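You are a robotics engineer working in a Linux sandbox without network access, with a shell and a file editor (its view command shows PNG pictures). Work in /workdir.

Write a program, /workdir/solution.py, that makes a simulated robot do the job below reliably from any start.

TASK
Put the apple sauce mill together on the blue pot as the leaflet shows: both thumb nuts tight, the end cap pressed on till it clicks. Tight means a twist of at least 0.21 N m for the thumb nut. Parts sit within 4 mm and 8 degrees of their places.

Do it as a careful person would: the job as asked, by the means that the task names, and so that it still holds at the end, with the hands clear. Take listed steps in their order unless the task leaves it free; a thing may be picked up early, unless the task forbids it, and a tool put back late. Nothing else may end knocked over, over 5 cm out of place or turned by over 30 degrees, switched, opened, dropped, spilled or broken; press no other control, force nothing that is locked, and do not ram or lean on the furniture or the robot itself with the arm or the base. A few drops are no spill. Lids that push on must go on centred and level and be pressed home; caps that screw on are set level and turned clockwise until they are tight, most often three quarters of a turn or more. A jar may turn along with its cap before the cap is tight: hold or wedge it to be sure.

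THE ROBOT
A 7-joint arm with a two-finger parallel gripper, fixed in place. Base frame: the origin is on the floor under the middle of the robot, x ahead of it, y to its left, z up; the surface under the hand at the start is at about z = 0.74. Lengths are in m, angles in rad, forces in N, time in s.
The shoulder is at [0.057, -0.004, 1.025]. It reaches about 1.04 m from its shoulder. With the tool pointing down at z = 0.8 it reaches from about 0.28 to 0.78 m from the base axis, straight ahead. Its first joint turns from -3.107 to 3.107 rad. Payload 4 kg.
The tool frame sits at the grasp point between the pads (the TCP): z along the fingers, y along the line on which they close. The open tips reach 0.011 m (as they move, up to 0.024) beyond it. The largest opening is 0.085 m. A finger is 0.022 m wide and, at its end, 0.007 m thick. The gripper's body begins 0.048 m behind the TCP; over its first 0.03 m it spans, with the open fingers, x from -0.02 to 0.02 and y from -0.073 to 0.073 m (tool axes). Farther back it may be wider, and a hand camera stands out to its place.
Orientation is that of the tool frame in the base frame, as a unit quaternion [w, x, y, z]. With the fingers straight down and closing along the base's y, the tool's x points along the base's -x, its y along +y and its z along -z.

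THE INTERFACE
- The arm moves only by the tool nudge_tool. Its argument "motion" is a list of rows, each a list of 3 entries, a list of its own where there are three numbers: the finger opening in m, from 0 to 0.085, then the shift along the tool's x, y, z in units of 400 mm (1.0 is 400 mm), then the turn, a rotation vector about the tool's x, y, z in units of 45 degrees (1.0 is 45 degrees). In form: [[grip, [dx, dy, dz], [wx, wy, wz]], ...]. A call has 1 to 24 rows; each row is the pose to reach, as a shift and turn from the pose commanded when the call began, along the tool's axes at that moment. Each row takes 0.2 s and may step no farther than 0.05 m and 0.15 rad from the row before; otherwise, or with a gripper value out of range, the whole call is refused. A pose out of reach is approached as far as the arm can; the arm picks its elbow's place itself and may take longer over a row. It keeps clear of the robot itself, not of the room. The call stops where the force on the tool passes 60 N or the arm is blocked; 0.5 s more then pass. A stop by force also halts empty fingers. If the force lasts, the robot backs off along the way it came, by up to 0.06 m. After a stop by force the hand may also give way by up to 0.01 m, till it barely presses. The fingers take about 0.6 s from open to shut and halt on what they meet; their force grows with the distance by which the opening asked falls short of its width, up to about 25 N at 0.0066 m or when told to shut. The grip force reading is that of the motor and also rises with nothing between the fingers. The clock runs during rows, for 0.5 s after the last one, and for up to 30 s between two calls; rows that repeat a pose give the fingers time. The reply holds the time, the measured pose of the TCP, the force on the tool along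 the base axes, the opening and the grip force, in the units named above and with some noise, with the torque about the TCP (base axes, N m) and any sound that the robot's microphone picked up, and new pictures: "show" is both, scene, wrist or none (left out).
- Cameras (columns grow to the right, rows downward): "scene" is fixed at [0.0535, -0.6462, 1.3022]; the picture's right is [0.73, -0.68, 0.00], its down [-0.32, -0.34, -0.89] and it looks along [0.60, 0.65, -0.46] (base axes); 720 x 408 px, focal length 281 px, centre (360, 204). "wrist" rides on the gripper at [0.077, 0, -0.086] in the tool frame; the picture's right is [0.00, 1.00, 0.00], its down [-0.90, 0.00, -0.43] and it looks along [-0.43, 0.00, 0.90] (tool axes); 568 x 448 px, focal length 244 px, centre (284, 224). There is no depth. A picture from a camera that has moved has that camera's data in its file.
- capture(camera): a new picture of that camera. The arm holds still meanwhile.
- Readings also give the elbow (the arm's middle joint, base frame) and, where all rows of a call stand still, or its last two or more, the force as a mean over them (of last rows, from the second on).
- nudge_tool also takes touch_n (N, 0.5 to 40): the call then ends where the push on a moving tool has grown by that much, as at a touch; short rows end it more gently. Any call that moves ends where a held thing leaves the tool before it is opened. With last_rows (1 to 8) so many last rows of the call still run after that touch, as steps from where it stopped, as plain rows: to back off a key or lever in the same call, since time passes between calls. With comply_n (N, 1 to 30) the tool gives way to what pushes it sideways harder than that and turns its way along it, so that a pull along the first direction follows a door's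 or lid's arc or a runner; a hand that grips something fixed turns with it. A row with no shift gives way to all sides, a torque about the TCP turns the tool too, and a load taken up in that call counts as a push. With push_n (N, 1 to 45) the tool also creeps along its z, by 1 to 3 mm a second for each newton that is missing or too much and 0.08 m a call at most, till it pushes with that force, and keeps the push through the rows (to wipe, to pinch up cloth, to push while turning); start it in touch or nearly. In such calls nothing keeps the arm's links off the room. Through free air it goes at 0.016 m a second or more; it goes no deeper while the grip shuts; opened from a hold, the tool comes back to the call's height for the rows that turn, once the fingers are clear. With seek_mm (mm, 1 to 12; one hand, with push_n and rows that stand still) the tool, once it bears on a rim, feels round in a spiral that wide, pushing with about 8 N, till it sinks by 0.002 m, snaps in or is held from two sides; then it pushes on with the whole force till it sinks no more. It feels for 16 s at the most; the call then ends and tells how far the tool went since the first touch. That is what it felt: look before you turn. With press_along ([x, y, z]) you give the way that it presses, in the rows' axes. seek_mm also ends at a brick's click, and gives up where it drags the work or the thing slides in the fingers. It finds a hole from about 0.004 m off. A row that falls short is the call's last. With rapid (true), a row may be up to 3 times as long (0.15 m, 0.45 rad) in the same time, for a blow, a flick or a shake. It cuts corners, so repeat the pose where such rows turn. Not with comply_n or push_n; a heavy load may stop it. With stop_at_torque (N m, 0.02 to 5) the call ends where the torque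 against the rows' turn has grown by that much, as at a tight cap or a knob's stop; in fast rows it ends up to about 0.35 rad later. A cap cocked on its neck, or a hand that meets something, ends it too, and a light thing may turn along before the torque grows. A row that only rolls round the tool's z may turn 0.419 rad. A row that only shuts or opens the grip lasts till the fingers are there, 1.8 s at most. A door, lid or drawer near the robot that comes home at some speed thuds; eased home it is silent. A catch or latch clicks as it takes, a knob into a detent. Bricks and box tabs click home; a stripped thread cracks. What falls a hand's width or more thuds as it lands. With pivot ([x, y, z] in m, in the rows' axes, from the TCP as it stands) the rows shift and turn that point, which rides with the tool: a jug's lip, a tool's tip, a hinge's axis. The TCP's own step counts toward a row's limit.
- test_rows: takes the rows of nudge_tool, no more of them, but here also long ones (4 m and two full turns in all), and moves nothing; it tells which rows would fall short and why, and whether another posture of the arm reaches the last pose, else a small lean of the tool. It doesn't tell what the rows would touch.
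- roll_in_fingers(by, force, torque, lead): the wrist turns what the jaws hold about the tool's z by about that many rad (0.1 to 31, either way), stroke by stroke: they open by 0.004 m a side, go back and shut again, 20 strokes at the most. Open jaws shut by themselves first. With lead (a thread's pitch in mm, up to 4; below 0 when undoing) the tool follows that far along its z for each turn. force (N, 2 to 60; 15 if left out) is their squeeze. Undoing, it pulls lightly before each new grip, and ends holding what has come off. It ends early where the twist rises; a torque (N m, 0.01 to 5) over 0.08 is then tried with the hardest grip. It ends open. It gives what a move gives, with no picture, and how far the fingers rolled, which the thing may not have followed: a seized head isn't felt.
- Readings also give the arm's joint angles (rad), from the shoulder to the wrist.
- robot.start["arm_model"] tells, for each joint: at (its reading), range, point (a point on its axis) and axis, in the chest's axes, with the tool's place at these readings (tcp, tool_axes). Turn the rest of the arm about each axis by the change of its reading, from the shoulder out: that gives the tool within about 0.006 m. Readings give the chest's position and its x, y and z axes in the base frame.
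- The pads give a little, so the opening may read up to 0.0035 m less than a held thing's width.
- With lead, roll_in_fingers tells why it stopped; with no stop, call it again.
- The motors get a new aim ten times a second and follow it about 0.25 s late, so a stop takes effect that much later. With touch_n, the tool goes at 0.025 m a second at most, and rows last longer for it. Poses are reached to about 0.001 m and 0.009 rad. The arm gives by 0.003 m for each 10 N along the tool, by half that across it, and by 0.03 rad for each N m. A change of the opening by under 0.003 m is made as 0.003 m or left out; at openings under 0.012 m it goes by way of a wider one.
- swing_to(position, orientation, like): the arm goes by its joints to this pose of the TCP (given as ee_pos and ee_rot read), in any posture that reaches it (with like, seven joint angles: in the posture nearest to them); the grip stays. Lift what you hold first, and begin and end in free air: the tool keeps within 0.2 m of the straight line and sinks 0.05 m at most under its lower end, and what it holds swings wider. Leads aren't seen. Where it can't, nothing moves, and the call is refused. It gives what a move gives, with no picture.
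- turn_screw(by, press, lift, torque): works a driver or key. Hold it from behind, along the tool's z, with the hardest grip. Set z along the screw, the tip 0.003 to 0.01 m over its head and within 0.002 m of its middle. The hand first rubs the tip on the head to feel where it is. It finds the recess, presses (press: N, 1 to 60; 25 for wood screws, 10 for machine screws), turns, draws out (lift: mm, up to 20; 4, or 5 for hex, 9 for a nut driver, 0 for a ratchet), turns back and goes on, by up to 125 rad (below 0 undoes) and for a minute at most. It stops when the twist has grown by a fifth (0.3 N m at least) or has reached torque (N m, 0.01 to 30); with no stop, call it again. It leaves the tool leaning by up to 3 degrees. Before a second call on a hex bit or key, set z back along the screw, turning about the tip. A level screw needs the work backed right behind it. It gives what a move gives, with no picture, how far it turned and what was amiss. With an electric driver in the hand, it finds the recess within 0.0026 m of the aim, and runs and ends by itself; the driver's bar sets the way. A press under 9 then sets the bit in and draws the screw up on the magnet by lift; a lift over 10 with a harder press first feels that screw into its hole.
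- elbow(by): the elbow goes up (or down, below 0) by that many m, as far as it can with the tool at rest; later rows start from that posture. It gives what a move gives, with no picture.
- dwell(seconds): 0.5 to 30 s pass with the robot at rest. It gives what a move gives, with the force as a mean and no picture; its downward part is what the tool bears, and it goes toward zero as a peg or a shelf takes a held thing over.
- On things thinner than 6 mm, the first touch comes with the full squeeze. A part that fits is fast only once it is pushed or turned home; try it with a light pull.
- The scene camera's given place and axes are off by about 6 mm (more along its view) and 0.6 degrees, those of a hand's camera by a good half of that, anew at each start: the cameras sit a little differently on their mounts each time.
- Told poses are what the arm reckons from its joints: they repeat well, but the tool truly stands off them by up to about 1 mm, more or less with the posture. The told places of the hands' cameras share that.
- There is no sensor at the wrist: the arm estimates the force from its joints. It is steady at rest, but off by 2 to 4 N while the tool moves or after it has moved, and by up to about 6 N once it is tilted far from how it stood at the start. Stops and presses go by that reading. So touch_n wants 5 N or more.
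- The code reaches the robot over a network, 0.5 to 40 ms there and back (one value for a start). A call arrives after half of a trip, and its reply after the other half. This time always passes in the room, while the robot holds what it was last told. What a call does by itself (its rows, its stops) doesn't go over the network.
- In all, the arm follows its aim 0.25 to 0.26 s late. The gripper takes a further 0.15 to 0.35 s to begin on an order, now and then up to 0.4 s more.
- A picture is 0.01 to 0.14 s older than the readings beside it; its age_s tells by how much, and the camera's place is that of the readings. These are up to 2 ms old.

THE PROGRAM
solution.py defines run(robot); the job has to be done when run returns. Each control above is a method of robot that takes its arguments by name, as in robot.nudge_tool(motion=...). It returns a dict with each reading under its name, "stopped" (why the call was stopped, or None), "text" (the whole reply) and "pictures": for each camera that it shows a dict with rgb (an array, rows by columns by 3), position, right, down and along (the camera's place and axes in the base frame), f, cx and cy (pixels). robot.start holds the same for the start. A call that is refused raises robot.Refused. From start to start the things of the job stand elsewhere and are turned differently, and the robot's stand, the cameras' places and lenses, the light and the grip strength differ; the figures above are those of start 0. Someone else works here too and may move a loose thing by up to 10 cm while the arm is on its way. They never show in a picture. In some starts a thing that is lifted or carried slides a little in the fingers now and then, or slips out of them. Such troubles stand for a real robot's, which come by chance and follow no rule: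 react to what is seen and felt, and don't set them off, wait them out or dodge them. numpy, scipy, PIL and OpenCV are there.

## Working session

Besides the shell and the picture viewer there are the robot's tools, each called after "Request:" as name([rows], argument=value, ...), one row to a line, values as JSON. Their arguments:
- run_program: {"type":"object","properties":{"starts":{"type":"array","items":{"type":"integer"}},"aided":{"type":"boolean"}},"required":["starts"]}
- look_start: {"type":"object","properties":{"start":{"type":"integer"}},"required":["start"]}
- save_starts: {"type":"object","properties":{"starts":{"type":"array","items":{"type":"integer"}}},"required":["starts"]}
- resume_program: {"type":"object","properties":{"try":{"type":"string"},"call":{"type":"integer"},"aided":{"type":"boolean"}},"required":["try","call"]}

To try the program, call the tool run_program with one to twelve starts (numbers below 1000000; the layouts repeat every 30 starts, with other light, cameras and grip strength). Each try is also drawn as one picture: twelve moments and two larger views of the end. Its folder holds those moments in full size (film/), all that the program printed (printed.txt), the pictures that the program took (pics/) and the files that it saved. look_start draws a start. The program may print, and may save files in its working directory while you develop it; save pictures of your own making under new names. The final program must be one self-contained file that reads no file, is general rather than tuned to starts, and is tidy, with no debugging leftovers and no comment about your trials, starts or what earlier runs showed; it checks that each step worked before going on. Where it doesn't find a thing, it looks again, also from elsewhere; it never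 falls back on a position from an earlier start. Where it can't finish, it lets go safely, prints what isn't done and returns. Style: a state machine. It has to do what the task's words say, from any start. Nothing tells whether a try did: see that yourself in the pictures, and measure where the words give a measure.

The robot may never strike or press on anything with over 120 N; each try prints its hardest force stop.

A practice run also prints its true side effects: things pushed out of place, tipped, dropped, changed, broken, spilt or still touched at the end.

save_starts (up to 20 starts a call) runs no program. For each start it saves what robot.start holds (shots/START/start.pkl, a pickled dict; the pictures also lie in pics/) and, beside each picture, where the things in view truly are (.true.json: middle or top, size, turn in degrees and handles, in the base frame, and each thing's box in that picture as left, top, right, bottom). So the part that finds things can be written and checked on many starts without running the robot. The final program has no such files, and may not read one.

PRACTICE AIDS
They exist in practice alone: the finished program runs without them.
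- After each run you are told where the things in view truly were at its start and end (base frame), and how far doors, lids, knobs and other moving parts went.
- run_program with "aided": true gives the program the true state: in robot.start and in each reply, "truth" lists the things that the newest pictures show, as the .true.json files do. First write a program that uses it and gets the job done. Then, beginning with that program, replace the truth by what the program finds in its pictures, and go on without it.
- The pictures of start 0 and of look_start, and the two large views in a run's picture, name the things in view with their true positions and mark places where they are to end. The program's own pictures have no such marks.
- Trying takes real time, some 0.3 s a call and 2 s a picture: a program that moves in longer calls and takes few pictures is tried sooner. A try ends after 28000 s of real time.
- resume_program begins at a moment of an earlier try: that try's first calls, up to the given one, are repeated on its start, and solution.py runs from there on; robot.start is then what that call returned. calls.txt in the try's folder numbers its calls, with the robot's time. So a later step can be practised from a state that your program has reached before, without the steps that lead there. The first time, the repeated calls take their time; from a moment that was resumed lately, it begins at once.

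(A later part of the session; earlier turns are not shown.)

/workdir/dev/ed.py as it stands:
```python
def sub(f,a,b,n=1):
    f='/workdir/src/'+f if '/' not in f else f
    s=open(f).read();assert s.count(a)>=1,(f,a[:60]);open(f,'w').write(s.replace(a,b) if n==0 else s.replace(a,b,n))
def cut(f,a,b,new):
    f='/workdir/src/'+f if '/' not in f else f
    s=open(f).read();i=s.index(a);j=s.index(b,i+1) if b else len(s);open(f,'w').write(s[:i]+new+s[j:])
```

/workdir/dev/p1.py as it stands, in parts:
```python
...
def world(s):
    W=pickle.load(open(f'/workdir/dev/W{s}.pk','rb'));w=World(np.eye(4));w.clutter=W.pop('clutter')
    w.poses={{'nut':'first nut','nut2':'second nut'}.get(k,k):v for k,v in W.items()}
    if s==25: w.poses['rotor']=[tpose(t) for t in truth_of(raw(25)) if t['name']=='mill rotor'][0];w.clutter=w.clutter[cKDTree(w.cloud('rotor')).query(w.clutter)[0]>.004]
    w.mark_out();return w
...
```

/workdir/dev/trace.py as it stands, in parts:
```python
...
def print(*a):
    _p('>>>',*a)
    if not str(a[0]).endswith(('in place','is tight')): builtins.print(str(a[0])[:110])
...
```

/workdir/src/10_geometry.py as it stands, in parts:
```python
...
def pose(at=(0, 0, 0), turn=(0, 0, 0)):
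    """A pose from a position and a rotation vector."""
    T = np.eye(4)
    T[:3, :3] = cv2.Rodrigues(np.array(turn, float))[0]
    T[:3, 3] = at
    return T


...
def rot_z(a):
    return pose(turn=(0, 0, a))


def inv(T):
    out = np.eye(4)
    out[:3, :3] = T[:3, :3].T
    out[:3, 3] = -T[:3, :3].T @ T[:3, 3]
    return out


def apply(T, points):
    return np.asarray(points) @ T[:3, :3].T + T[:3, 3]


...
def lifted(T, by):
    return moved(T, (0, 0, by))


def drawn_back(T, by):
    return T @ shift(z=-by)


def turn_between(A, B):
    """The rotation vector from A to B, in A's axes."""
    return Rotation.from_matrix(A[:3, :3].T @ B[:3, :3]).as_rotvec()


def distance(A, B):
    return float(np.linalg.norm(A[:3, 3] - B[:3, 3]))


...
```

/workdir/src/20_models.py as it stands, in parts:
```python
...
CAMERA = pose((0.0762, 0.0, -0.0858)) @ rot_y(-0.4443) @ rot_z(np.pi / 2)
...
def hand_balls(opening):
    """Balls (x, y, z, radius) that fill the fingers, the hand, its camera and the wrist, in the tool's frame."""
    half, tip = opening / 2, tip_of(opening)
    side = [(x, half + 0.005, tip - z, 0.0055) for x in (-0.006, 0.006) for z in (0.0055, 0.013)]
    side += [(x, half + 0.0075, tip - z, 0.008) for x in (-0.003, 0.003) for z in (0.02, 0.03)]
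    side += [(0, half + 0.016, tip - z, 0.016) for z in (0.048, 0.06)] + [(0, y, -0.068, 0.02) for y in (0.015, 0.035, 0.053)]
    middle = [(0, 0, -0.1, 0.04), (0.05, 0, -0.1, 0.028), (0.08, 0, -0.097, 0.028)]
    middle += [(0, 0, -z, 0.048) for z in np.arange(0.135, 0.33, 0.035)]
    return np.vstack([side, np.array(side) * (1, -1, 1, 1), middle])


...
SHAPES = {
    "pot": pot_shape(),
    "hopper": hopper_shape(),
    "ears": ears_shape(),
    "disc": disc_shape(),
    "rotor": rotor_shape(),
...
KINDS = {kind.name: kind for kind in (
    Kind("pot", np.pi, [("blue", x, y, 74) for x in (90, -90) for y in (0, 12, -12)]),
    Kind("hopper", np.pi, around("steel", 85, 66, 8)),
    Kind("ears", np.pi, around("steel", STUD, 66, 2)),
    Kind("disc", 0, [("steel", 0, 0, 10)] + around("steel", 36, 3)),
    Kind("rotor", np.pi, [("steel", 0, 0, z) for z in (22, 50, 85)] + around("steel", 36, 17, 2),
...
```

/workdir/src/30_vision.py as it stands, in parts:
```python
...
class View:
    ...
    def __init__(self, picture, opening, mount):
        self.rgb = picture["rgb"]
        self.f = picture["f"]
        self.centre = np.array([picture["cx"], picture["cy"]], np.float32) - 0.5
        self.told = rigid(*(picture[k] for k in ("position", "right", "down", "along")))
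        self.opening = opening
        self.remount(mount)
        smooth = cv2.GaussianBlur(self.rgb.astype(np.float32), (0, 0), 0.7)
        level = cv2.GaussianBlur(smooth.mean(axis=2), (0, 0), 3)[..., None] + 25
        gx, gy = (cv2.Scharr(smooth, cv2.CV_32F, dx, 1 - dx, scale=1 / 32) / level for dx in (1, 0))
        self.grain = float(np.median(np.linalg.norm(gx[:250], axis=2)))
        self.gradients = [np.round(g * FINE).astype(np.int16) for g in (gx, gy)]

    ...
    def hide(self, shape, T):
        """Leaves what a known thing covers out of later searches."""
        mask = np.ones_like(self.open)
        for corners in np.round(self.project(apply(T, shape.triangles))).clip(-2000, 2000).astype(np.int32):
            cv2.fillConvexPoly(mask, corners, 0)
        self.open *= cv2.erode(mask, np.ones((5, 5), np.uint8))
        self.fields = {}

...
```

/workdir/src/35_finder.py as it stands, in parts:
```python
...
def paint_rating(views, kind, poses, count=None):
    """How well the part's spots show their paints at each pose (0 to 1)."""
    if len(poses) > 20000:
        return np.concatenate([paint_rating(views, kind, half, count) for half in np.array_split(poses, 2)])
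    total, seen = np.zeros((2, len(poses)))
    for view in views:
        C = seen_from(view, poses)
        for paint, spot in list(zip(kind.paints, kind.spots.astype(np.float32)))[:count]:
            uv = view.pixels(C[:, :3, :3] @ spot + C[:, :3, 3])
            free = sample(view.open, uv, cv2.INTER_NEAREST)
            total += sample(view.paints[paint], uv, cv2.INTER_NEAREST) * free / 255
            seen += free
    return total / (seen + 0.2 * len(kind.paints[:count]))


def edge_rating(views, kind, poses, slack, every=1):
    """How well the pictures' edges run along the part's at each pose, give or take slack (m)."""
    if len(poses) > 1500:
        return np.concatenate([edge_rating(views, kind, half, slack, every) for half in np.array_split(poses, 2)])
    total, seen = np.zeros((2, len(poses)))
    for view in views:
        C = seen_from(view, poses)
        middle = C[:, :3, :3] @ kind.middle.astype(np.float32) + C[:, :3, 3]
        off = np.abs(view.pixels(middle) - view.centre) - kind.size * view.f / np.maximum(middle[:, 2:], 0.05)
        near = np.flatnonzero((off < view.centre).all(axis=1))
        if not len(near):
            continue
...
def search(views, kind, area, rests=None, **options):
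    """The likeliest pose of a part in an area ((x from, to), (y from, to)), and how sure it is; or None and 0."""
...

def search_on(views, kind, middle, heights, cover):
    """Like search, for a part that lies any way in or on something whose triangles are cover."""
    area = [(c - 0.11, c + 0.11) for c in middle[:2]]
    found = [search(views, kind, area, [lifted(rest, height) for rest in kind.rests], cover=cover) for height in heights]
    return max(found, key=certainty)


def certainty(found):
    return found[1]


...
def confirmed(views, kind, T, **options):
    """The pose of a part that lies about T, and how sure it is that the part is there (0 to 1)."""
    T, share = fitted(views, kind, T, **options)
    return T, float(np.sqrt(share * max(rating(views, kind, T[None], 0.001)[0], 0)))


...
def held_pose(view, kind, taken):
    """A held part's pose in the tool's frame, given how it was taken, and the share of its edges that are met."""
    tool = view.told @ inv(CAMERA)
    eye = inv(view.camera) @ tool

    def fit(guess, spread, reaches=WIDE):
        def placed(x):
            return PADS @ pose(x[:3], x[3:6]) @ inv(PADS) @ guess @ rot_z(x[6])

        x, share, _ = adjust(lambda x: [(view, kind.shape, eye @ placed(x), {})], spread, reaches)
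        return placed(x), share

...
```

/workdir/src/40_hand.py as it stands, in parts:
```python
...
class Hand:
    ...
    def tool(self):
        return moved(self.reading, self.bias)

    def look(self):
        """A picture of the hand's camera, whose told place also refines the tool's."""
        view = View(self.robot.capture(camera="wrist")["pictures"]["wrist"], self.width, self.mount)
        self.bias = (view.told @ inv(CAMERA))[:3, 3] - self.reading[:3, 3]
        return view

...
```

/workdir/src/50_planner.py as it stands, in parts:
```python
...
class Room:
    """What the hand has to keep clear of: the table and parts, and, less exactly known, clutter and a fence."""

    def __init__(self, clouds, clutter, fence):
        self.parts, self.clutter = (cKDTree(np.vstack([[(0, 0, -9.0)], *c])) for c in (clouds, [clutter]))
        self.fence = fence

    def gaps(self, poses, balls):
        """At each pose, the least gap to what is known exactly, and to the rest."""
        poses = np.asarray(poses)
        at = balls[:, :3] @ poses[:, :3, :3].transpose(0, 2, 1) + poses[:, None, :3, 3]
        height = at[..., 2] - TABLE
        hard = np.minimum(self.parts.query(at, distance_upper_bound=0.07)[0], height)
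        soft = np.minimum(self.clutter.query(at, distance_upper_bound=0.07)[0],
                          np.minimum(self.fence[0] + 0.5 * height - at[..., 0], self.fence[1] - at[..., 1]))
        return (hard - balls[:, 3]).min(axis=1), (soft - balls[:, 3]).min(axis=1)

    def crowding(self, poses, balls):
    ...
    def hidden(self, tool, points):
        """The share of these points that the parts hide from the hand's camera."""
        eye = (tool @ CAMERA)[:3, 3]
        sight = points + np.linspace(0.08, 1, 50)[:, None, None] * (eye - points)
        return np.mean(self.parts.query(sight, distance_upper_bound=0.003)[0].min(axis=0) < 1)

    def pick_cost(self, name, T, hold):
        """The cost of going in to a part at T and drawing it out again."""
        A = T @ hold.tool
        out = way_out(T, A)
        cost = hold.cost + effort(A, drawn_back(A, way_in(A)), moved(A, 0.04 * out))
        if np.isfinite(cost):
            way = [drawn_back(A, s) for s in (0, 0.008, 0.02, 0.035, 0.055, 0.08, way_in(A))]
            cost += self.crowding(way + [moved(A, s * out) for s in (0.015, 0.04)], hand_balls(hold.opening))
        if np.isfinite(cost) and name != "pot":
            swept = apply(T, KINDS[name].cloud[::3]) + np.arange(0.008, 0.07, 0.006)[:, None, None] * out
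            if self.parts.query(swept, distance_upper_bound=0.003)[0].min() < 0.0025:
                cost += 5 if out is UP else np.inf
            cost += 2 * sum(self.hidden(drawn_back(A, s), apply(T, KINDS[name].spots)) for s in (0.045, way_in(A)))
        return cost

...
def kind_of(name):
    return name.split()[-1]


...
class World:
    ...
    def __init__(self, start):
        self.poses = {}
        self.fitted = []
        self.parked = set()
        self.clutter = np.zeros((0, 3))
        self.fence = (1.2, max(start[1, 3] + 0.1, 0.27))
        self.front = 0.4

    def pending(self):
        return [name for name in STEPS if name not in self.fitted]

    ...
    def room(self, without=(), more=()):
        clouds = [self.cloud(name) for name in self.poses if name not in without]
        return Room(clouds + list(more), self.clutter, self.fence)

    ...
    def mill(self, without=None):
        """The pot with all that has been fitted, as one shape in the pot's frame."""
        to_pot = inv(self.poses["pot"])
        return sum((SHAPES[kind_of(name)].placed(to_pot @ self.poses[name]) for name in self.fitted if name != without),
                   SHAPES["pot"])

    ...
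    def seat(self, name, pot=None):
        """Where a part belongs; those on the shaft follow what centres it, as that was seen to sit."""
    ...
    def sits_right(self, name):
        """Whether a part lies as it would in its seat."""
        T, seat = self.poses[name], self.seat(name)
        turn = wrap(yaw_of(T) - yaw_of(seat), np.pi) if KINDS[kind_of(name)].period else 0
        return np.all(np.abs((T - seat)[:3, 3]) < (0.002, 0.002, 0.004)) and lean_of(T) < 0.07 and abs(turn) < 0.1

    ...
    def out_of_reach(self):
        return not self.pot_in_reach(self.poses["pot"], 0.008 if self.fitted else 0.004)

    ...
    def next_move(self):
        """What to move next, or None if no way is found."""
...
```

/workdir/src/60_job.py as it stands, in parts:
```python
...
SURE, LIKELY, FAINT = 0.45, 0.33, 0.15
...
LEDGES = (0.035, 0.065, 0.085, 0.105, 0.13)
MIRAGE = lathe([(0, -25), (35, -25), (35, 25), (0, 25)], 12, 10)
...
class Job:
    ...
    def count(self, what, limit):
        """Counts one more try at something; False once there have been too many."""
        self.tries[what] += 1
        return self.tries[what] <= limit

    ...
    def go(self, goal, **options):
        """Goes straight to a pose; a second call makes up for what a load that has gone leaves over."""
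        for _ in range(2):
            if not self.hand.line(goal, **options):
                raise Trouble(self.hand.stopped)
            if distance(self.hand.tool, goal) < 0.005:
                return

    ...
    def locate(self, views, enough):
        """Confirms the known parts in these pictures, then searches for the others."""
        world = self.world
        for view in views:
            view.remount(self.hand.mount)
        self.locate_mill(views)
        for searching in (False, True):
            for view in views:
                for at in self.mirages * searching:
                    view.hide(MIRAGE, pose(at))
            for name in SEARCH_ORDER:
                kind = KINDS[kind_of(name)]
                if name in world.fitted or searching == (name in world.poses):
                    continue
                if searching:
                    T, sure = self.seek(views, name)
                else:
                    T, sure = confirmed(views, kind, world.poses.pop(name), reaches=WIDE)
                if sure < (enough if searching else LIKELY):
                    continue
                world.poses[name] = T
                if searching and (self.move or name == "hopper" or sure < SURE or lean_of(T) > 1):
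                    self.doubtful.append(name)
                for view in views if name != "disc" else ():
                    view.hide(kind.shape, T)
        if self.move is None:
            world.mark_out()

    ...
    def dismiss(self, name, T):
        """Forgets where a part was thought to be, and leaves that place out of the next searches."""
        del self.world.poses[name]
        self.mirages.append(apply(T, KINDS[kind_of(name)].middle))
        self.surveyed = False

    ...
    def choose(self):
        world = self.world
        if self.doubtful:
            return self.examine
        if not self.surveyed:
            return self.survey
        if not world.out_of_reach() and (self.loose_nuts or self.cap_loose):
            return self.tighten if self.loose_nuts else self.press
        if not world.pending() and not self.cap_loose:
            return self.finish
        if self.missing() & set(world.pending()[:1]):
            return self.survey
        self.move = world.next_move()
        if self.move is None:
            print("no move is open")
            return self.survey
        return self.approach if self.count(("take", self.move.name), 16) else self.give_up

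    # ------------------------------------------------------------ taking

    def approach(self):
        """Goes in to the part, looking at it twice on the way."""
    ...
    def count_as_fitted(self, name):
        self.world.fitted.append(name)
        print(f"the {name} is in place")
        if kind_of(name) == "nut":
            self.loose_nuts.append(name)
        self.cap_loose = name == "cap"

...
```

```bash
cd /workdir; sed -n 291,560p src/60_job.py; cat dev/build.sh dev/trace.py dev/fast.py dev/drop.py dev/log.sh dev/ed.py dev/lib.py dev/p1.py
```

```text
            views.append(hand.look())
            if name == "pot":
                self.follow_mill(views[-1])
            else:
                self.follow_part(name, views)
            A = world.poses[name] @ hold.tool
            if distance(A, planned) > 0.008:
                return self.choose
            if back:
                self.go(drawn_back(A, back), step=0.02, rest=2)
        self.go(A, step=0.005, rest=2, touch_n=10)
        return self.grasp

    def follow_part(self, name, views):
        """Measures a loose part in the pictures taken on the way in, unless other things hide it."""
        world, kind = self.world, KINDS[kind_of(name)]
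        T = world.poses[name]
        if world.room([name]).hidden(self.hand.tool, apply(T, kind.spots)) > 0.5:
            return
        cover = apply(world.poses["pot"], world.mill().triangles)
        world.poses[name], sure = confirmed(views if freedom(kind, T).all() else views[-1:], kind, T, reaches=WIDE, cover=cover)
        if sure < LIKELY * 0.8:
            self.dismiss(name, T)
            raise Trouble(f"the {name} is not where it was")

    def grasp(self):
        hand, name, hold = self.hand, self.move.name, self.move.hold
        hand.set_grip(0.0)
        if not self.gripping():
            raise Trouble(f"the fingers missed the {name}")
        self.origin = self.world.poses[name]
        if self.move.purpose == "drag":
            return self.drag
        self.taken = self.held = inv(hold.tool)
        self.go(moved(hand.tool, 0.04 * way_out(self.origin, hand.tool)), step=0.012, rest=2)
        self.measure_hold(hand.look())
        return self.carry

    def gripping(self):
        width = self.move.hold.width
        return max(width - 0.004, 0.001) < self.hand.width < width + 0.004

    def measure_hold(self, view):
        """Finds how the part sits in the fingers now; False if the picture does not tell."""
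        name = self.move.name
        if not self.gripping():
            raise Trouble(f"the {name} has left the fingers")
        held, share = held_pose(view, KINDS[kind_of(name)], self.taken)
        if share < 0.3:
            return False
        self.held = held
        if distance(held, self.taken) > 0.004 or np.linalg.norm(turn_between(held, self.taken)) > 0.1:
            self.taken = held
        return True

    def drag(self):
        """Pulls the mill over the table and measures where it has come to stand."""
        hand, world = self.hand, self.world
        start = hand.tool
        hand.line(moved(start, (self.move.goal - self.origin)[:3, 3]), step=0.006, rest=2)
        world.move_mill(moved(self.origin, (hand.tool - start)[:3, 3] * [1, 1, 0]))
        self.let_go()
        self.locate_mill(self.tour(stations_over(world.poses["pot"][:3, 3], 0.97 if world.fitted else 0.94)))
        return self.choose

    def let_go(self):
        self.held = None
        self.hand.set_grip(self.move.hold.opening)
        self.go(drawn_back(self.hand.tool, 0.055), step=0.015, rest=2)

    # ------------------------------------------------------------ placing

    def entry(self):
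        return MM * SEATS[kind_of(self.move.name)][1] if self.move.purpose == "fit" else 0.012

    def tool_goal(self, above, aside=(0, 0, 0)):
        """The tool's pose with the part above its goal; aside shifts the part in x and y, and its ends round."""
        turn = aside[2] / KINDS[kind_of(self.move.name)].size
        return moved(self.move.goal, (*aside[:2], above), turn * UP) @ inv(self.held)

    def carry(self):
        self.cross(self.tool_goal(self.entry() + 0.012))
        self.go(self.hand.tool, rest=1)
        return self.seat if self.move.purpose == "fit" else self.set_down

    def set_down(self):
        """Lowers the part onto the table till it touches, lets go and checks how it stands."""
        hand, world, name = self.hand, self.world, self.move.name
        measured = self.measure_hold(hand.look())
        self.go(self.tool_goal(0.02 if measured else 0.045), step=0.02)
        hand.line(self.tool_goal(-0.007), step=0.003, rest=2, touch_n=6)
        T = moved(self.move.goal, (hand.tool @ self.held - self.move.goal)[:3, 3] * [1, 1, 0])
        world.poses[name] = T
        world.parked.add(name)
        self.let_go()
        world.poses[name], sure = confirmed([hand.look()], KINDS[kind_of(name)], T, reaches=WIDE)
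        if sure < SURE or lean_of(T) > 1:
            self.doubtful.append(name)
        return self.choose

    def line_up(self):
        """Measures the held part and the mill in one picture, and moves the goal with the mill."""
        hand, name = self.hand, self.move.name
        view = hand.look()
        if not self.measure_hold(view):
            raise Trouble(f"the {name} does not sit in the fingers as it should")
        cover = apply(hand.tool @ self.held, SHAPES[kind_of(name)].triangles)
        self.move = self.move._replace(goal=self.follow_mill(view, cover=cover) @ self.move.goal)

    def seat(self):
        """Lowers the part into its seat till it touches; where it stays high, tries again a little aside."""
        hand, entry = self.hand, self.entry()
        self.snaps = hand.snaps
        self.line_up()
        for aside in TRIAL_OFFSETS:
            self.go(self.tool_goal(entry + 0.006, aside), step=0.012, rest=2)
            self.line_up()
            self.go(self.tool_goal(entry + 0.002, aside), rest=1)
            touched = not hand.line(self.tool_goal(-0.007, aside), step=0.004, rest=2, touch_n=6)
            if not self.gripping():
                raise Trouble(f"the {self.move.name} has left the fingers")
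            if touched and (hand.tool @ self.held - self.move.goal)[2, 3] < min(0.5 * entry + 0.0005, 0.0045):
                return self.release
        self.go(self.tool_goal(entry + 0.012), step=0.008)
        raise Trouble(f"the {self.move.name} does not go in")

    def release(self):
        """Lets go of the seated part and checks that it has stayed there, from more sides if need be."""
        world, name = self.world, self.move.name
        world.poses[name] = self.move.goal
        self.let_go()
        T = self.in_seat([self.hand.look()], name)
        if T is None:
            T = self.in_seat(self.tour(self.stations_at(name)), name)
        if T is None:
            del world.poses[name]
            self.dropped.add(name)
            raise Trouble(f"the {name} is not in its seat")
        world.poses[name] = T
        self.count_as_fitted(name)
        return self.choose

    def count_as_fitted(self, name):
        self.world.fitted.append(name)
        print(f"the {name} is in place")
        if kind_of(name) == "nut":
            self.loose_nuts.append(name)
        self.cap_loose = name == "cap"

    def stations_at(self, name):
        kind = KINDS[kind_of(name)]
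        return self.world.room([name]).stations_round(apply(self.world.poses[name], kind.middle), kind.size)

    def in_seat(self, views, name):
        """The pose of a part on the mill as the pictures show it; None if it is not seen where it belongs."""
        if not views:
            return None
        world, seat = self.world, self.world.poses[name]
        T, share = seated(views, world.mill(name), world.poses["pot"], KINDS[kind_of(name)], seat)
        return T if share > 0.3 and distance(T, seat) < 0.004 else None

    # ------------------------------------------------------------ making fast

    def upright_over(self, name, height, opening):
        """Brings the upright hand over a fitted part; gives the tool's pose with the TCP height above its foot."""
        world = self.world
        at = world.poses[name][:3, 3] + height * UP
        room = world.room([name])
        options = [tool_at(at, bearing(at) + a) for a in (0, 0.4, -0.4, 0.8, -0.8, 1.2, -1.2)]
        A = min(options, key=lambda T: effort(T) + room.crowding([T], hand_balls(opening)))
        self.hand.grip = opening
        self.travel(lifted(A, 0.03))
        return self.follow_mill(self.hand.look()) @ A

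    def tighten(self):
        """Runs a nut down its stud, and twists till a fresh grip turns it no farther."""
        hand, world, name = self.hand, self.world, self.loose_nuts[0]
        if not self.count(("tighten", name), 4):
            return self.give_up
        self.go(self.upright_over(name, NUT_GRIP, 0.04), step=0.005, rest=2, touch_n=10)
        tight = False
        for _ in range(7):
            rolled, resisted = hand.roll(TWIST)
            world.poses[name] = lifted(world.poses[name], -min(MM * rolled / (2 * np.pi), world.poses[name][2, 3] - NUT_HOME))
            tight = resisted and rolled < 0.3
            if tight or (hand.stopped and not resisted):
                break
        hand.set_grip(0.04)
        self.go(lifted(hand.tool, 0.04), step=0.015, rest=2)
        if not tight:
            raise Trouble(f"the {name} has not come tight")
        print(f"the {name} is tight")
        self.loose_nuts.pop(0)
        return self.choose

    def press(self):
        """Presses the cap with the shut finger tips till it clicks: first by force, then deeper by position."""
        hand = self.hand
        if not self.count("press", 3):
            return self.give_up
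        A = self.upright_over("cap", 0.016 + tip_of(0), 0.0)
        self.go(lifted(A, 0.008), step=0.01)
        if not hand.line(lifted(A, -0.006), step=0.003, rest=0, touch_n=6):
            touch = hand.tool
            if hand.snaps == self.snaps:
                hand.rows([touch] * 15, push_n=45)
            if hand.snaps == self.snaps:
                self.go(lifted(touch, 0.004))
                hand.line(lifted(touch, -0.018), step=0.001, rest=3)
        self.go(lifted(A, 0.04), step=0.015, rest=2)
        if hand.snaps == self.snaps:
            raise Trouble("the cap has not clicked")
        self.cap_loose = False
        return self.choose

    # ------------------------------------------------------------ ending

    def recover(self):
        """Gets the hand free and empty after trouble, and looks again."""
        if not self.count("recover", 40):
            return self.give_up
        self.surveyed = False
        if self.held is not None:
            name = self.move.name
            if self.gripping() and self.count(("put back", name, self.tries["take", name]), 2):
                self.move = self.move._replace(goal=self.origin, purpose="park")
                return self.carry
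            self.world.poses.pop(name, None)
            self.world.parked.discard(name)
            self.dropped.add(name)
        self.withdraw()
        return self.survey

    def withdraw(self):
        """Lowers what is held till it touches; opens the fingers and draws them back, if they are down among things."""
        hand = self.hand
        if self.held is not None and self.gripping():
            hand.line(lifted(hand.tool, TABLE - hand.tool[2, 3]), step=0.005, touch_n=8)
        self.held = None
        if hand.tool[2, 3] < TABLE + 0.24:
            hand.set_grip(max(hand.grip, min(hand.width + 0.016, 0.085)))
            hand.line(drawn_back(hand.tool, 0.07), step=0.01)

    def finish(self):
        """Takes the hand clear and looks the mill over."""
        views = self.tour(self.stations_at("bar"))
        self.travel(FIRST_STATIONS[3])
        unseen = [name for name in STEPS[4:] if self.in_seat(views, name) is None]
        if unseen:
            print("not seen in place at the end: " + ", ".join(unseen))
        else:
            print("the mill is together, both nuts are tight and the cap has clicked")

    def give_up(self):
        """Tells what is not done and takes the empty hand clear."""
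        undone = [f"fit the {name}" for name in self.world.pending()] + [f"tighten the {name}" for name in self.loose_nuts]
        print("not done: " + (", ".join(undone + ["press the cap on"] * self.cap_loose) or "a last look at the mill"))
        self.withdraw()


def run(robot):
    Job(robot).run()
#!/bin/bash
# usage: build.sh [extra files appended]
cd /workdir && cat src/*.py "$@" > solution.py && python -c "import ast;ast.parse(open('solution.py').read())" && wc -l solution.py


# ================= dev tracing
import time, pickle, sys, os
np.set_printoptions(precision=1,suppress=True,linewidth=200)
_NAMES={'mill pot':'pot','mill hopper':'hopper','sieve disc':'disc','mill rotor':'rotor','spacer sleeve':'sleeve','bridge bar':'bar','mill crank':'crank','thumb nut':'nut','end cap':'cap'}
_T={'clock':0,'n':0,'job':None,'pic':0,'truth':None}
import builtins
_log=open('log.txt','w',buffering=1)
def _p(*a): builtins.print('[%4.0f #%d]'%(_T['clock'],_T['n']),*a,file=_log)
def print(*a):
    _p('>>>',*a)
    if not str(a[0]).endswith(('in place','is tight')): builtins.print(str(a[0])[:110])
_take=Hand.take
def take(self,r):
    _take(self,r);_T['clock']=r.get('clock',0);_T['n']+=1
    extra=[l for l in self.text.split('\n') if l and not l.startswith(('clock','ee_','ft_','wrist_t','grip_w','grasp_f','joint','elbow','chest'))]
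    if 'left the tool' in self.text and _T['job']: _p('  DROP',_T['job'].move.name,self.tool[:3,3]*1e3,'from pot %.0f'%(np.linalg.norm((self.tool-_T['job'].world.poses['pot'])[:2,3])*1e3))
    if extra: _p('  TXT',' / '.join(extra)[:420],'| z%.1f F'%(self.tool[2,3]*1e3),self.force,'w%.1f'%(self.width*1e3))
Hand.take=take
_look=Hand.look
def look(self):
    o=self.robot.capture(camera='wrist');pc=o['pictures']['wrist'];_T['n']+=1
    view=View(pc,self.width,self.mount);self.bias=(view.told@inv(CAMERA))[:3,3]-self.reading[:3,3]
    j=_T['job'];_T['pic']+=1;_T['truth']=o.get('truth');view.id=_T['pic']
    pc=dict(pc);pc['rgb']=cv2.imencode('.png',pc['rgb'])[1]
    pickle.dump(dict(pc=pc,tool=self.tool,width=self.width,mount=self.mount,truth=o.get('truth'),poses=dict(j.world.poses),fitted=list(j.world.fitted),held=j.held,move=j.move and (j.move.name,tuple(j.move.hold),j.move.goal,j.move.purpose),state=_T.get('state')),open('v%03d.pkl'%_T['pic'],'wb'))
    return view
Hand.look=look
def _wrap(name):
    f=getattr(Job,name)
    def g(self,*a,**k):
        _T['job']=self;_T['state']=name;t=time.process_time()
        if name not in('choose','grasp','carry','release','seat'): _p(name.upper(),self.move.name if self.move and name in('approach',) else '')
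        r=f(self,*a,**k)
        if name=='choose' and r==self.approach:
            m=self.move;_p('MOVE',m.purpose,m.name,'pitch %.0f cost %.1f'%(np.degrees(m.hold.pitch),m.cost),'lean %.0f>%.0f'%(np.degrees(lean_of(self.world.poses[m.name])),np.degrees(lean_of(m.goal))),'from',self.world.poses[m.name][:3,3]*1e3,'to',m.goal[:3,3]*1e3)
        if name=='survey':
            _p('  found',{k:(v[:3,3]*1e3).round().astype(int).tolist()+([round(np.degrees(lean_of(v)))] if lean_of(v)>.05 else []) for k,v in self.world.poses.items() if k not in self.world.fitted},'cpu %.0f'%(time.process_time()-t))
            pickle.dump(dict(self.world.__dict__,mount=self.hand.mount),open('world%03d.pk'%_T['pic'],'wb'))
        return r
    g.__name__=name;setattr(Job,name,g)
for _n in 'survey examine choose approach grasp drag carry set_down seat release tighten press recover finish give_up'.split(): _wrap(_n)
def _d(A,B): return np.r_[(B-A)[:3,3]*1e3,np.degrees(A[:3,:3]@turn_between(A,B))]
_fitted=fitted
_depth=[0]
def fitted(views,kind,T,*a,**k):
    r=_fitted(views,kind,T,*a,**k)
    if not _depth[0] and kind.name!='ears': _p('  fit',kind.name,'v',views[-1].id,_d(T,r[0]),'share %.2f'%r[1])
    return r
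_confirmed=confirmed
def confirmed(views,kind,T,**k):
    _depth[0]+=1;r=_confirmed(views,kind,T,**k);_depth[0]-=1
    if not _depth[0]: _p('  conf',kind.name,'v',views[-1].id,_d(T,r[0]),'sure %.2f'%r[1])
    return r
_search=search
def search(views,kind,*a,**k):
    _depth[0]+=1;r=_search(views,kind,*a,**k);_depth[0]-=1
    _p('  search',kind.name,'%.2f'%r[1],None if r[0] is None else r[0][:3,3]*1e3,'' if r[0] is None else 'lean %.0f yaw %.0f'%(np.degrees(lean_of(r[0])),np.degrees(yaw_of(r[0]))))
    return r
_held=held_pose
def held_pose(view,kind,taken):
    r=_held(view,kind,taken);c=shift(z=-.016)@r[0]@_T['job'].move.hold.tool@shift(z=.016)
    _p('  held v',view.id,_d(np.eye(4),c),'share %.2f w%.1f'%(r[1],view.opening*1e3));return r
_cal=calibrated
def calibrated(v,t):
    r=_cal(v,t);_p('  mount',np.r_[r[0][:3,3],turn_between(np.eye(4),r[0])]*1e3,'%.2f'%r[1]);return r
_st=standing
def standing(views,shape,T,**k):
    r=_st(views,shape,T,**k);_p('  mill v',views[-1].id,_d(T,r[0])[[0,1,5]],'share %.2f'%r[1]);return r
_se=seated
def seated(views,base,B,kind,T):
    _depth[0]+=1;r=_se(views,base,B,kind,T);_depth[0]-=1
    _p('  seated',kind.name,'v',views[-1].id,_d(T,r[0])[[0,1,5]],'rel',apply(inv(B),r[0][:3,3])[:2]*1e3,'share %.2f'%r[1]);return r
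_line=Hand.line
def line(self,goal,*a,**k):
    r=_line(self,goal,*a,**k);j=_T['job']
    if k.get('touch_n') and j and j.held is not None: _p('  lowered',(self.tool@j.held-j.move.goal)[:3,3]*1e3,'stop' if self.stopped else 'free')
    elif not self.stopped and distance(self.tool,goal)>.002 and k.get('rest',1): _p('  short by',(goal-self.tool)[:3,3]*1e3)
    return r
Hand.line=line
_swing=Hand.swing
def swing(self,goal,q):
    q0=self.joints.copy()
    n=_T["n"];r=_swing(self,goal,q)
    if r and np.abs(self.joints-q).max()>.3: _p('  swing ended at',self.joints,'not',q)
    return r
Hand.swing=swing

def _tighten(self):
    self.loose_nuts.pop(0);return self.choose
Job.tighten=_tighten

# ================= dev: forced drops over the mill
_S=int(os.getcwd().split('start')[-1]) if 'start' in os.getcwd() else 0
_rnd=np.random.default_rng(_S);_todo=set(_rnd.choice(STEPS,3,replace=False)) if not globals().get('_DROPS') else set(_DROPS[_S%len(_DROPS)])
_seat=Job.seat
def seat(self):
    n=self.move.name
    if n in _todo:
        _todo.discard(n);r=_rnd.choice([0,0,.02,.05]);a=_rnd.uniform(0,6.3)
        if r==0:
            self.line_up();self.go(self.tool_goal(self.entry()+_rnd.uniform(0,.02)),step=.012,rest=2)
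        else: self.go(moved(self.hand.tool,(r*np.cos(a),r*np.sin(a),0)),step=.012,rest=2)
        _p('FORCED DROP',n,r)
        self.hand.set_grip(self.hand.width+.02);self.hand.set_grip(0.0)
        raise Trouble('forced drop of the '+n)
    return _seat(self)
Job.seat=seat
#!/bin/bash
# log.sh RUN_start  : compact log
grep -v "TXT mean force: [^/]*$" /workdir/runs/$1/log.txt | sed -E 's/the force on the tool changed by as much as was asked; the commanded pose now lies on the row.s line, as far along as the tool got/TOUCH/; s/mean force: [^/]*\/ //; s/ +/ /g; s/\[ /[/g' | cut -c1-${2:-200}
def sub(f,a,b,n=1):
    f='/workdir/src/'+f if '/' not in f else f
    s=open(f).read();assert s.count(a)>=1,(f,a[:60]);open(f,'w').write(s.replace(a,b) if n==0 else s.replace(a,b,n))
def cut(f,a,b,new):
    f='/workdir/src/'+f if '/' not in f else f
    s=open(f).read();i=s.index(a);j=s.index(b,i+1) if b else len(s);open(f,'w').write(s[:i]+new+s[j:])
exec(open('/workdir/dev/data.py').read())
def loadv(run,i):
    d=pickle.load(open(f'/workdir/runs/{run}/v{i:03d}.pkl','rb'));pc=dict(d['pc']);pc['rgb']=cv2.imdecode(pc['rgb'],1)
    v=View(pc,d['width'],d['mount']);v.id=i;d['view']=v;return d
def draw(d,zoom=1.0,marks=True,box=None):
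    v=d['view'];im=bright(v.rgb);x0,y0,x1,y1=box or (0,0,568,448)
    im=cv2.resize(im[y0:y1,x0:x1],None,fx=zoom,fy=zoom,interpolation=cv2.INTER_CUBIC)
    P=dict(d['poses'])
    if d['held'] is not None: P[d['move'][0]]=d['tool']@d['held']
    for n,T in P.items() if marks else ():
        cov=[apply(U,SHAPES[kind_of(m)].triangles) for m,U in P.items() if m!=n and distance(U,T)<.2]
        i,uv,_,w=v.edges(SHAPES[kind_of(n)],inv(v.camera)@T,cover=np.concatenate(cov) if cov else None)
        col=(0,255,255) if d['held'] is not None and n==d['move'][0] else (255,255,0)
        for p in ((uv-[x0,y0]+.5)*zoom-.5)[::2]: cv2.circle(im,(int(p[0]*16),int(p[1]*16)),10,col,-1,cv2.LINE_AA,4)
    cv2.putText(im,'%d %s'%(v.id,d['state']),(4,16),0,.55,(0,0,255),2);return im
def crops(run,ids,P,half=.025,size=240,marks=False):
    out=[]
    for i in ids:
        d=loadv(run,i);v=d['view'];uv=v.project(np.array(P));r=int(half*v.f/max(apply(inv(v.camera),P)[2],.02))
        u,w=np.round(uv).astype(int)
        if r<u<568-r and r<w<448-r and v.free[w,u]: out.append(cv2.resize(draw(d,size/(2*r),marks,(u-r,w-r,u+r,w+r)),(size,size)))
    return out
np.set_printoptions(precision=2,suppress=True,linewidth=200)
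import time;t0=time.time()
exec(open('/workdir/dev/data.py').read())
print('load %.1f'%(time.time()-t0),{k:len(v) for k,v in UPRIGHT_HOLDS.items()})
def world(s):
    W=pickle.load(open(f'/workdir/dev/W{s}.pk','rb'));w=World(np.eye(4));w.clutter=W.pop('clutter')
    w.poses={{'nut':'first nut','nut2':'second nut'}.get(k,k):v for k,v in W.items()}
    if s==25: w.poses['rotor']=[tpose(t) for t in truth_of(raw(25)) if t['name']=='mill rotor'][0];w.clutter=w.clutter[cKDTree(w.cloud('rotor')).query(w.clutter)[0]>.004]
    w.mark_out();return w
if __name__=='__main__':
 for s in eval(sys.argv[1]):
    w=world(s);cur=tool_at((.6,0,1),0);o=[];t0=time.time()
    for i in range(20):
        if not w.pending(): break
        m=w.next_move()
        if m is None: o.append('STUCK '+w.pending()[0]);break
        d=' %.0fmm'%(distance(m.goal,w.poses['pot'])*1e3) if m.purpose=='drag' else ''
        if m.purpose!='fit' or m.cost>1.8 or abs(m.hold.pitch)>.3: o.append('%s%s %s p%.0f c%.1f'%('' if m.purpose=='fit' else m.purpose.upper()+' ',m.name,d,np.degrees(m.hold.pitch),m.cost))
        k=kind_of(m.name);A=w.poses[m.name]@m.hold.tool;B=m.goal@m.hold.tool
        if w.room().route(cur,joints_for(cur,np.zeros(7)),drawn_back(A,way_in(A)),hand_balls(m.hold.opening)) is None: o.append('NOROUTE1 '+m.name)
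        if k!='pot':
            e=SEATS[k][1]*MM if m.purpose=='fit' else .02
            if w.room([m.name]).route(drawn_back(A,.04),joints_for(A),lifted(B,e+.012),np.vstack([hand_balls(m.hold.width),load_balls(k,inv(m.hold.tool))])) is None: o.append('NOROUTE2 '+m.name)
        cur=drawn_back(B,.06)
        w.poses[m.name]=m.goal
        if m.purpose=='fit': w.fitted.append(m.name)
        else: w.parked.add(m.name)
    print(s,'; '.join(o),'%.0fs'%(time.time()-t0),flush=True)
```

```bash
cd /workdir; cp -r src dev/old/src_027; dev/log.sh 027_start13 170 | grep -n -A40 "FORCED DROP first nut\|FORCED DROP second nut" | head -90
```

```text
138:[383 #213] FORCED DROP second nut 0.05
139-[384 #214] TXT heard: thud | z946.9 F [-0.8 -0.8 0.2] w47.6
140-[386 #215] >>> seat: forced drop of the second nut
141-[386 #215] RECOVER 
142-[389 #217] SURVEY 
143-[415 #236] search hopper 0.41 [626.4 231.6 797.8] lean 0 yaw -78
144-[415 #236] mill v 68 [0.5 0.1 -0.1] share 0.49
145-[415 #236] mill v 68 [-0.3 -1.5 0.2] share 0.49
146-[415 #236] conf cap v 68 [0.1 0.1 0. 0. 0. 0. ] sure 0.57
147-[415 #236] conf crank v 68 [-0.3 0.3 0. 0. 0. -0.1] sure 0.42
148-[415 #236] search nut 0.31 [973.4 6. 740. ] lean 0 yaw 0
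149-[415 #236] search nut 0.42 [539.2 385.9 753.4] lean 90 yaw 88
150-[415 #236] search nut 0.27 [549.9 388.5 757.8] lean 180 yaw 0
151-[415 #236] search nut 0.37 [976.9 2.7 744.9] lean 41 yaw 144
152-[415 #236] search nut 0.41 [724.3 288.1 762.1] lean 77 yaw 151
153-[443 #248] conf nut v 72 [0.6 0.5 -0. -1.7 -4.8 0.5] sure 0.01
154-[443 #248] conf nut v 72 [0.6 0.5 -0. -1.7 -4.8 0.5] sure 0.01
155-[443 #248] search nut 0.51 [557. 221.9 793. ] lean 95 yaw 43
156-[443 #248] search nut 0.31 [560.4 233.6 817.4] lean 102 yaw 11
157-[443 #248] search nut 0.22 [683.1 194. 847. ] lean 83 yaw 106
158-[443 #248] search nut 0.30 [572. 192.6 857.4] lean 54 yaw -142
159-[443 #248] search nut 0.27 [659.4 228.5 881.4] lean 75 yaw 7
160-[443 #248] found {'pot': [626, 230, 740], 'cap': [493, -93, 740], 'crank': [796, -85, 740], 'second nut': [557, 222, 793, 95]} cpu 13
161-[443 #248] >>> no move is open
162-[443 #248] SURVEY 
163-[482 #266] search hopper 0.41 [626.4 231.3 797.5] lean 1 yaw -79
164-[482 #266] mill v 78 [0.1 -0.1 -0.1] share 0.48
165-[482 #266] mill v 78 [-0.1 -1.2 0.4] share 0.48
166-[482 #266] conf cap v 78 [-0.1 0.2 0. 0. 0. 0. ] sure 0.57
167-[482 #266] conf nut v 78 [-0.7 -1.7 3.3 -0.6 7.9 4. ] sure 0.00
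168-[482 #266] conf crank v 78 [0.1 -0.2 0. 0. 0. 0. ] sure 0.42
169-[482 #266] search nut 0.32 [974. 4.9 740. ] lean 0 yaw 0
170-[482 #266] search nut 0.39 [539.3 386. 753.4] lean 90 yaw 89
171-[482 #266] search nut 0.25 [977.9 2.2 757.8] lean 180 yaw 0
172-[482 #266] search nut 0.37 [977.4 1.8 744.9] lean 41 yaw 144
173-[482 #266] search nut 0.34 [722.9 299.1 765.6] lean 77 yaw 157
174-[509 #278] conf nut v 82 [0.6 1.1 -0.8 -0.2 -6.9 0.2] sure 0.01
175-[509 #278] conf nut v 82 [0.6 1.1 -0.8 -0.2 -6.9 0.2] sure 0.02
176-[509 #278] search nut 0.51 [557. 221.9 797.3] lean 98 yaw 35
177-[509 #278] search nut 0.38 [561.2 210.5 810.5] lean 96 yaw 68
178-[509 #278] search nut 0.22 [668.3 175.5 838.8] lean 84 yaw 65
```

```bash
cd /workdir; cat > /tmp/e1.py <<'EOF'
exec(open('/workdir/dev/ed.py').read())
sub('10_geometry.py','''    middle = [(0, 0, -0.1, 0.04), (0.05''','''    side += [(x, y, z, 0.01) for x in (-0.011, 0.011) for y, z in np.linspace((0.013, -0.085), (half + 0.008, tip - 0.05), 4)]
    side += [(x, 0.022, -0.1, 0.022) for x in (-0.018, 0.018)]
    middle = [(0, 0, -0.1, 0.04), (0.05''')
sub('50_planner.py','''    """What the hand has to keep clear of: the table and parts, and, less exactly known, clutter and a fence."""

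    def __init__(self, clouds, clutter, fence):
        self.parts, self.clutter = (cKDTree(np.vstack([[(0, 0, -9.0)], *c])) for c in (clouds, [clutter]))
        self.fence = fence
''','''    """What the hand has to keep clear of: the table and parts, and, less exactly known, clutter and a fence.

    tried: the tool's poses at earlier grasps, which are better not repeated.
    """

    def __init__(self, clouds, clutter, fence, tried):
        self.parts, self.clutter = (cKDTree(np.vstack([[(0, 0, -9.0)], *c])) for c in (clouds, [clutter]))
        self.fence, self.tried = fence, tried
''')
sub('50_planner.py','''        if np.isfinite(cost):
            way = [drawn_back(A, s) for s in (0, 0.008''','''        if np.isfinite(cost):
            cost += 3 * sum(distance(A, B) < 0.02 and np.linalg.norm(turn_between(A, B)) < 0.4 for B in self.tried)
            way = [drawn_back(A, s) for s in (0, 0.008''')
sub('50_planner.py','''        self.parked = set()
''','''        self.parked = set()
        self.tried = []
''')
sub('50_planner.py','self.clutter, self.fence)','self.clutter, self.fence, self.tried)')
sub('60_job.py','''        self.go(A, step=0.005, rest=2, touch_n=10)
        return self.grasp''','''        world.tried.append(A)
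        self.go(A, step=0.005, rest=2, touch_n=10)
        return self.grasp''')
sub('60_job.py','''        self.move = world.next_move()
        if self.move is None:
            print("no move is open")
            return self.survey
        return self.approach if self.count(("take", self.move.name), 16) else self.give_up
''','''        move = world.next_move()
        if move is None:
            print("no move is open")
            if not world.out_of_reach():
                self.dismiss(world.pending()[0], world.poses[world.pending()[0]])
            return self.survey
        self.move = move
        return self.approach if self.count(("take", move.name), 16) else self.give_up
''')
cut('35_finder.py','def search_on(','def certainty','''def search_on(views, kind, middle, heights, cover):
    """What search finds at each height, for a part that lies any way in or on something whose triangles are cover."""
    area = [(c - 0.11, c + 0.11) for c in middle[:2]]
    return [search(views, kind, area, [lifted(rest, height) for rest in kind.rests], cover=cover) for height in heights]


''')
cut('60_job.py','        for view in views:\n            for name in set(world.fitted) & {"first','    def calibrate','''        for view in views:
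            for name in set(world.fitted) & {"first nut", "second nut"}:
                view.hide(SHAPES["nut"], world.poses[name])
        self.hide_mirages(views)
        cover, room = apply(pot, world.mill().triangles), world.room()
        for name in names:
            kind = KINDS[kind_of(name)]
            found = [(T, sure) for T, sure in search_on(views, kind, pot[:3, 3], LEDGES, cover) if sure > LIKELY
                     and any(room.hidden(view.tool, apply(T, kind.spots)) < 0.7 for view in views)]
            found += [confirmed(views, kind, world.seat(name) @ rot_z(a), cover=cover) for a in (0, np.pi)]
            T, sure = max(found, key=certainty)
            if sure > LIKELY:
                world.poses[name] = T
                if name == world.pending()[0] and world.sits_right(name):
                    self.count_as_fitted(name)

    def hide_mirages(self, views):
        for view, at in product(views, self.mirages):
            view.hide(MIRAGE, pose(at))

''')
sub('60_job.py','''            for view in views:
                for at in self.mirages * searching:
                    view.hide(MIRAGE, pose(at))
''','''            if searching:
                self.hide_mirages(views)
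''')
sub('30_vision.py','''        self.opening = opening
''','''        self.tool = self.told @ inv(CAMERA)
        self.opening = opening
''')
sub('35_finder.py','''    tool = view.told @ inv(CAMERA)
    eye''','''    tool = view.tool
    eye''')
sub('40_hand.py','(view.told @ inv(CAMERA))[:3, 3]','view.tool[:3, 3]')
EOF
python /tmp/e1.py; export OMP_NUM_THREADS=1; (python dev/p1.py 'range(0,15)' > /tmp/p1a.txt 2>&1 &); python dev/p1.py 'range(15,30)' > /tmp/p1b.txt 2>&1; sleep 20; cat /tmp/p1a.txt /tmp/p1b.txt | cut -c1-220
```

```text
load 1.8 {'pot': 136, 'hopper': 124, 'disc': 312, 'rotor': 624, 'sleeve': 312, 'bar': 124, 'nut': 312, 'crank': 336, 'cap': 312}
0 PARK bar  p-8 c3.0; PARK rotor  p0 c0.8; DRAG pot  140mm p0 c4.3 11s
1 PARK bar  p-16 c4.4 18s
2 DRAG pot  40mm p0 c1.3; PARK rotor  p24 c1.3 16s
3 rotor  p24 c0.6 9s
4 DRAG pot  40mm p0 c1.3; PARK rotor  p16 c1.9; first nut  p24 c0.8 11s
5 DRAG pot  55mm p0 c3.1; PARK rotor  p0 c0.8; crank  p24 c2.4 12s
6 PARK rotor  p0 c1.3; DRAG pot  90mm p0 c3.2 11s
7  14s
8  11s
9 PARK rotor  p-128 c11.5; PARK rotor  p-60 c2.4 20s
10 crank  p-45 c3.0 9s
11 DRAG pot  20mm p0 c0.7; first nut  p-24 c1.2; PARK cap  p60 c6.4 13s
12 PARK first nut  p16 c1.2 15s
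13  10s
14 DRAG pot  35mm p0 c1.5; PARK crank  p16 c4.7; PARK rotor  p8 c0.9 18s
load 1.7 {'pot': 136, 'hopper': 124, 'disc': 312, 'rotor': 624, 'sleeve': 312, 'bar': 124, 'nut': 312, 'crank': 336, 'cap': 312}
15 crank  p24 c1.1 10s
16 DRAG pot  35mm p0 c2.4 14s
17 DRAG pot  25mm p0 c0.9; first nut  p32 c0.9 13s
18 DRAG pot  110mm p0 c3.3; PARK rotor  p0 c0.6 13s
19 DRAG pot  55mm p0 c1.6; first nut  p-24 c1.1 14s
20  11s
21 PARK disc  p0 c0.9; DRAG pot  125mm p0 c3.3; cap  p-24 c1.0 11s
22 DRAG pot  40mm p0 c1.5; rotor  p-32 c1.4; first nut  p24 c0.5; crank  p-24 c1.1 10s
23  12s
24  14s
25  13s
26  10s
27 PARK rotor  p0 c0.5 9s
28 PARK bar  p-24 c4.0; DRAG pot  60mm p0 c1.7 13s
29 DRAG pot  30mm p0 c0.9; first nut  p32 c1.4 11sTraceback (most recent call last):
  File "/tmp/e1.py", line 2, in <module>
    sub('10_geometry.py','''    middle = [(0, 0, -0.1, 0.04), (0.05''','''    side += [(x, y, z, 0.01) for x in (-0.011, 0.011) for y, z in np.linspace((0.013, -0.085), (half + 0.008, tip - 0.05), 4)]
    ~~~^^^^^^^^^^^^^^^^^^^^^^^^^^^^^^^^^^^^^^^^^^^^^^^^^^^^^^^^^^^^^^^^^^^^^^^^^^^^^^^^^^^^^^^^^^^^^^^^^^^^^^^^^^^^^^^^^^^^^^^^^^^^^^^^^^^^^^^^^^^^^^^^^^^^^^^^^^^^^^^^^^^^^^^^^^^^^^^^^^^^^^^^^^^^^^^^^
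        side += [(x, 0.022, -0.1, 0.022) for x in (-0.018, 0.018)]
        ^^^^^^^^^^^^^^^^^^^^^^^^^^^^^^^^^^^^^^^^^^^^^^^^^^^^^^^^^^
        middle = [(0, 0, -0.1, 0.04), (0.05''')
        ^^^^^^^^^^^^^^^^^^^^^^^^^^^^^^^^^^^^^^^
  File "<string>", line 3, in sub
AssertionError: ('/workdir/src/10_geometry.py', '    middle = [(0, 0, -0.1, 0.04), (0.05')
```

```bash
cd /workdir; grep -n -A12 "def hand_balls" src/10_geometry.py; diff -r src dev/old/src_027 && echo same; ls -la src
```

```text
same
total 116
drwxr-xr-x 2 agent agent  4096 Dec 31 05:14 .
drwxr-xr-x 8 agent agent  4096 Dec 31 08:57 ..
-rw-r--r-- 1 agent agent  7001 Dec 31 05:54 10_geometry.py
-rw-r--r-- 1 agent agent  8558 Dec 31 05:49 20_models.py
-rw-r--r-- 1 agent agent  8239 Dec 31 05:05 30_vision.py
-rw-r--r-- 1 agent agent 14841 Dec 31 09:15 35_finder.py
-rw-r--r-- 1 agent agent  5849 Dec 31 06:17 40_hand.py
-rw-r--r-- 1 agent agent 24591 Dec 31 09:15 50_planner.py
-rw-r--r-- 1 agent agent 24477 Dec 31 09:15 60_job.py
```

```bash
cd /workdir; grep -n "hand_balls(opening):" src/*; grep -n -A10 "def hand_balls" src/*
```

```text
src/20_models.py:33:def hand_balls(opening):
src/20_models.py:33:def hand_balls(opening):
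src/20_models.py-34-    """Balls (x, y, z, radius) that fill the fingers, the hand, its camera and the wrist, in the tool's frame."""
src/20_models.py-35-    half, tip = opening / 2, tip_of(opening)
src/20_models.py-36-    side = [(x, half + 0.005, tip - z, 0.0055) for x in (-0.006, 0.006) for z in (0.0055, 0.013)]
src/20_models.py-37-    side += [(x, half + 0.0075, tip - z, 0.008) for x in (-0.003, 0.003) for z in (0.02, 0.03)]
src/20_models.py-38-    side += [(0, half + 0.016, tip - z, 0.016) for z in (0.048, 0.06)] + [(0, y, -0.068, 0.02) for y in (0.015, 0.035, 0.053)]
src/20_models.py-39-    middle = [(0, 0, -0.1, 0.04), (0.05, 0, -0.1, 0.028), (0.08, 0, -0.097, 0.028)]
src/20_models.py-40-    middle += [(0, 0, -z, 0.048) for z in np.arange(0.135, 0.33, 0.035)]
src/20_models.py-41-    return np.vstack([side, np.array(side) * (1, -1, 1, 1), middle])
src/20_models.py-42-
src/20_models.py-43-
```

```bash
cd /workdir; sed -i "s/sub('10_geometry.py'/sub('20_models.py'/" /tmp/e1.py; python /tmp/e1.py && { export OMP_NUM_THREADS=1; python dev/p1.py 'range(0,15)' > /tmp/p1a.txt 2>&1 & python dev/p1.py 'range(15,30)' > /tmp/p1b.txt 2>&1; wait; cat /tmp/p1a.txt /tmp/p1b.txt | cut -c1-220; }
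```

```text
load 1.7 {'pot': 136, 'hopper': 116, 'disc': 312, 'rotor': 624, 'sleeve': 312, 'bar': 124, 'nut': 312, 'crank': 336, 'cap': 312}
0 PARK bar  p-8 c3.0; PARK rotor  p0 c0.8; DRAG pot  140mm p0 c4.3 11s
1 PARK bar  p-16 c4.4 18s
2 DRAG pot  40mm p0 c1.3; PARK rotor  p24 c1.3 20s
3 rotor  p24 c0.6 9s
4 DRAG pot  40mm p0 c1.3; PARK rotor  p16 c1.9; first nut  p24 c0.8 12s
5 DRAG pot  55mm p0 c3.1; PARK rotor  p0 c0.8; crank  p24 c2.4 16s
6 PARK rotor  p0 c1.3; DRAG pot  90mm p0 c3.2 11s
7  15s
8  12s
9 PARK rotor  p-128 c11.5; PARK rotor  p-60 c2.4 24s
10 crank  p-45 c3.0 10s
11 DRAG pot  20mm p0 c0.7; first nut  p-24 c1.2; PARK cap  p60 c6.4 15s
12 PARK first nut  p16 c1.2 16s
13  11s
14 DRAG pot  35mm p0 c1.5; PARK crank  p16 c4.7; PARK rotor  p8 c0.9 21s
load 1.7 {'pot': 136, 'hopper': 116, 'disc': 312, 'rotor': 624, 'sleeve': 312, 'bar': 124, 'nut': 312, 'crank': 336, 'cap': 312}
15 crank  p24 c1.1 13s
16 DRAG pot  35mm p0 c2.4 17s
17 DRAG pot  25mm p0 c0.9; first nut  p32 c0.9 11s
18 DRAG pot  110mm p0 c3.3; PARK rotor  p0 c0.6 14s
19 DRAG pot  55mm p0 c1.6; first nut  p-24 c1.1 16s
20  11s
21 PARK disc  p0 c0.9; DRAG pot  125mm p0 c3.3; cap  p-24 c1.2 14s
22 DRAG pot  40mm p0 c1.5; rotor  p-32 c1.4; first nut  p24 c0.5; crank  p-24 c1.1 15s
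23  11s
24  15s
25  15s
26  11s
27 PARK rotor  p0 c0.5 12s
28 PARK bar  p-24 c4.0; DRAG pot  60mm p0 c1.7 15s
29 DRAG pot  30mm p0 c0.9; first nut  p32 c1.4 13s
```

```bash
cd /workdir; dev/build.sh dev/trace.py
```

```text
2113 solution.py
```

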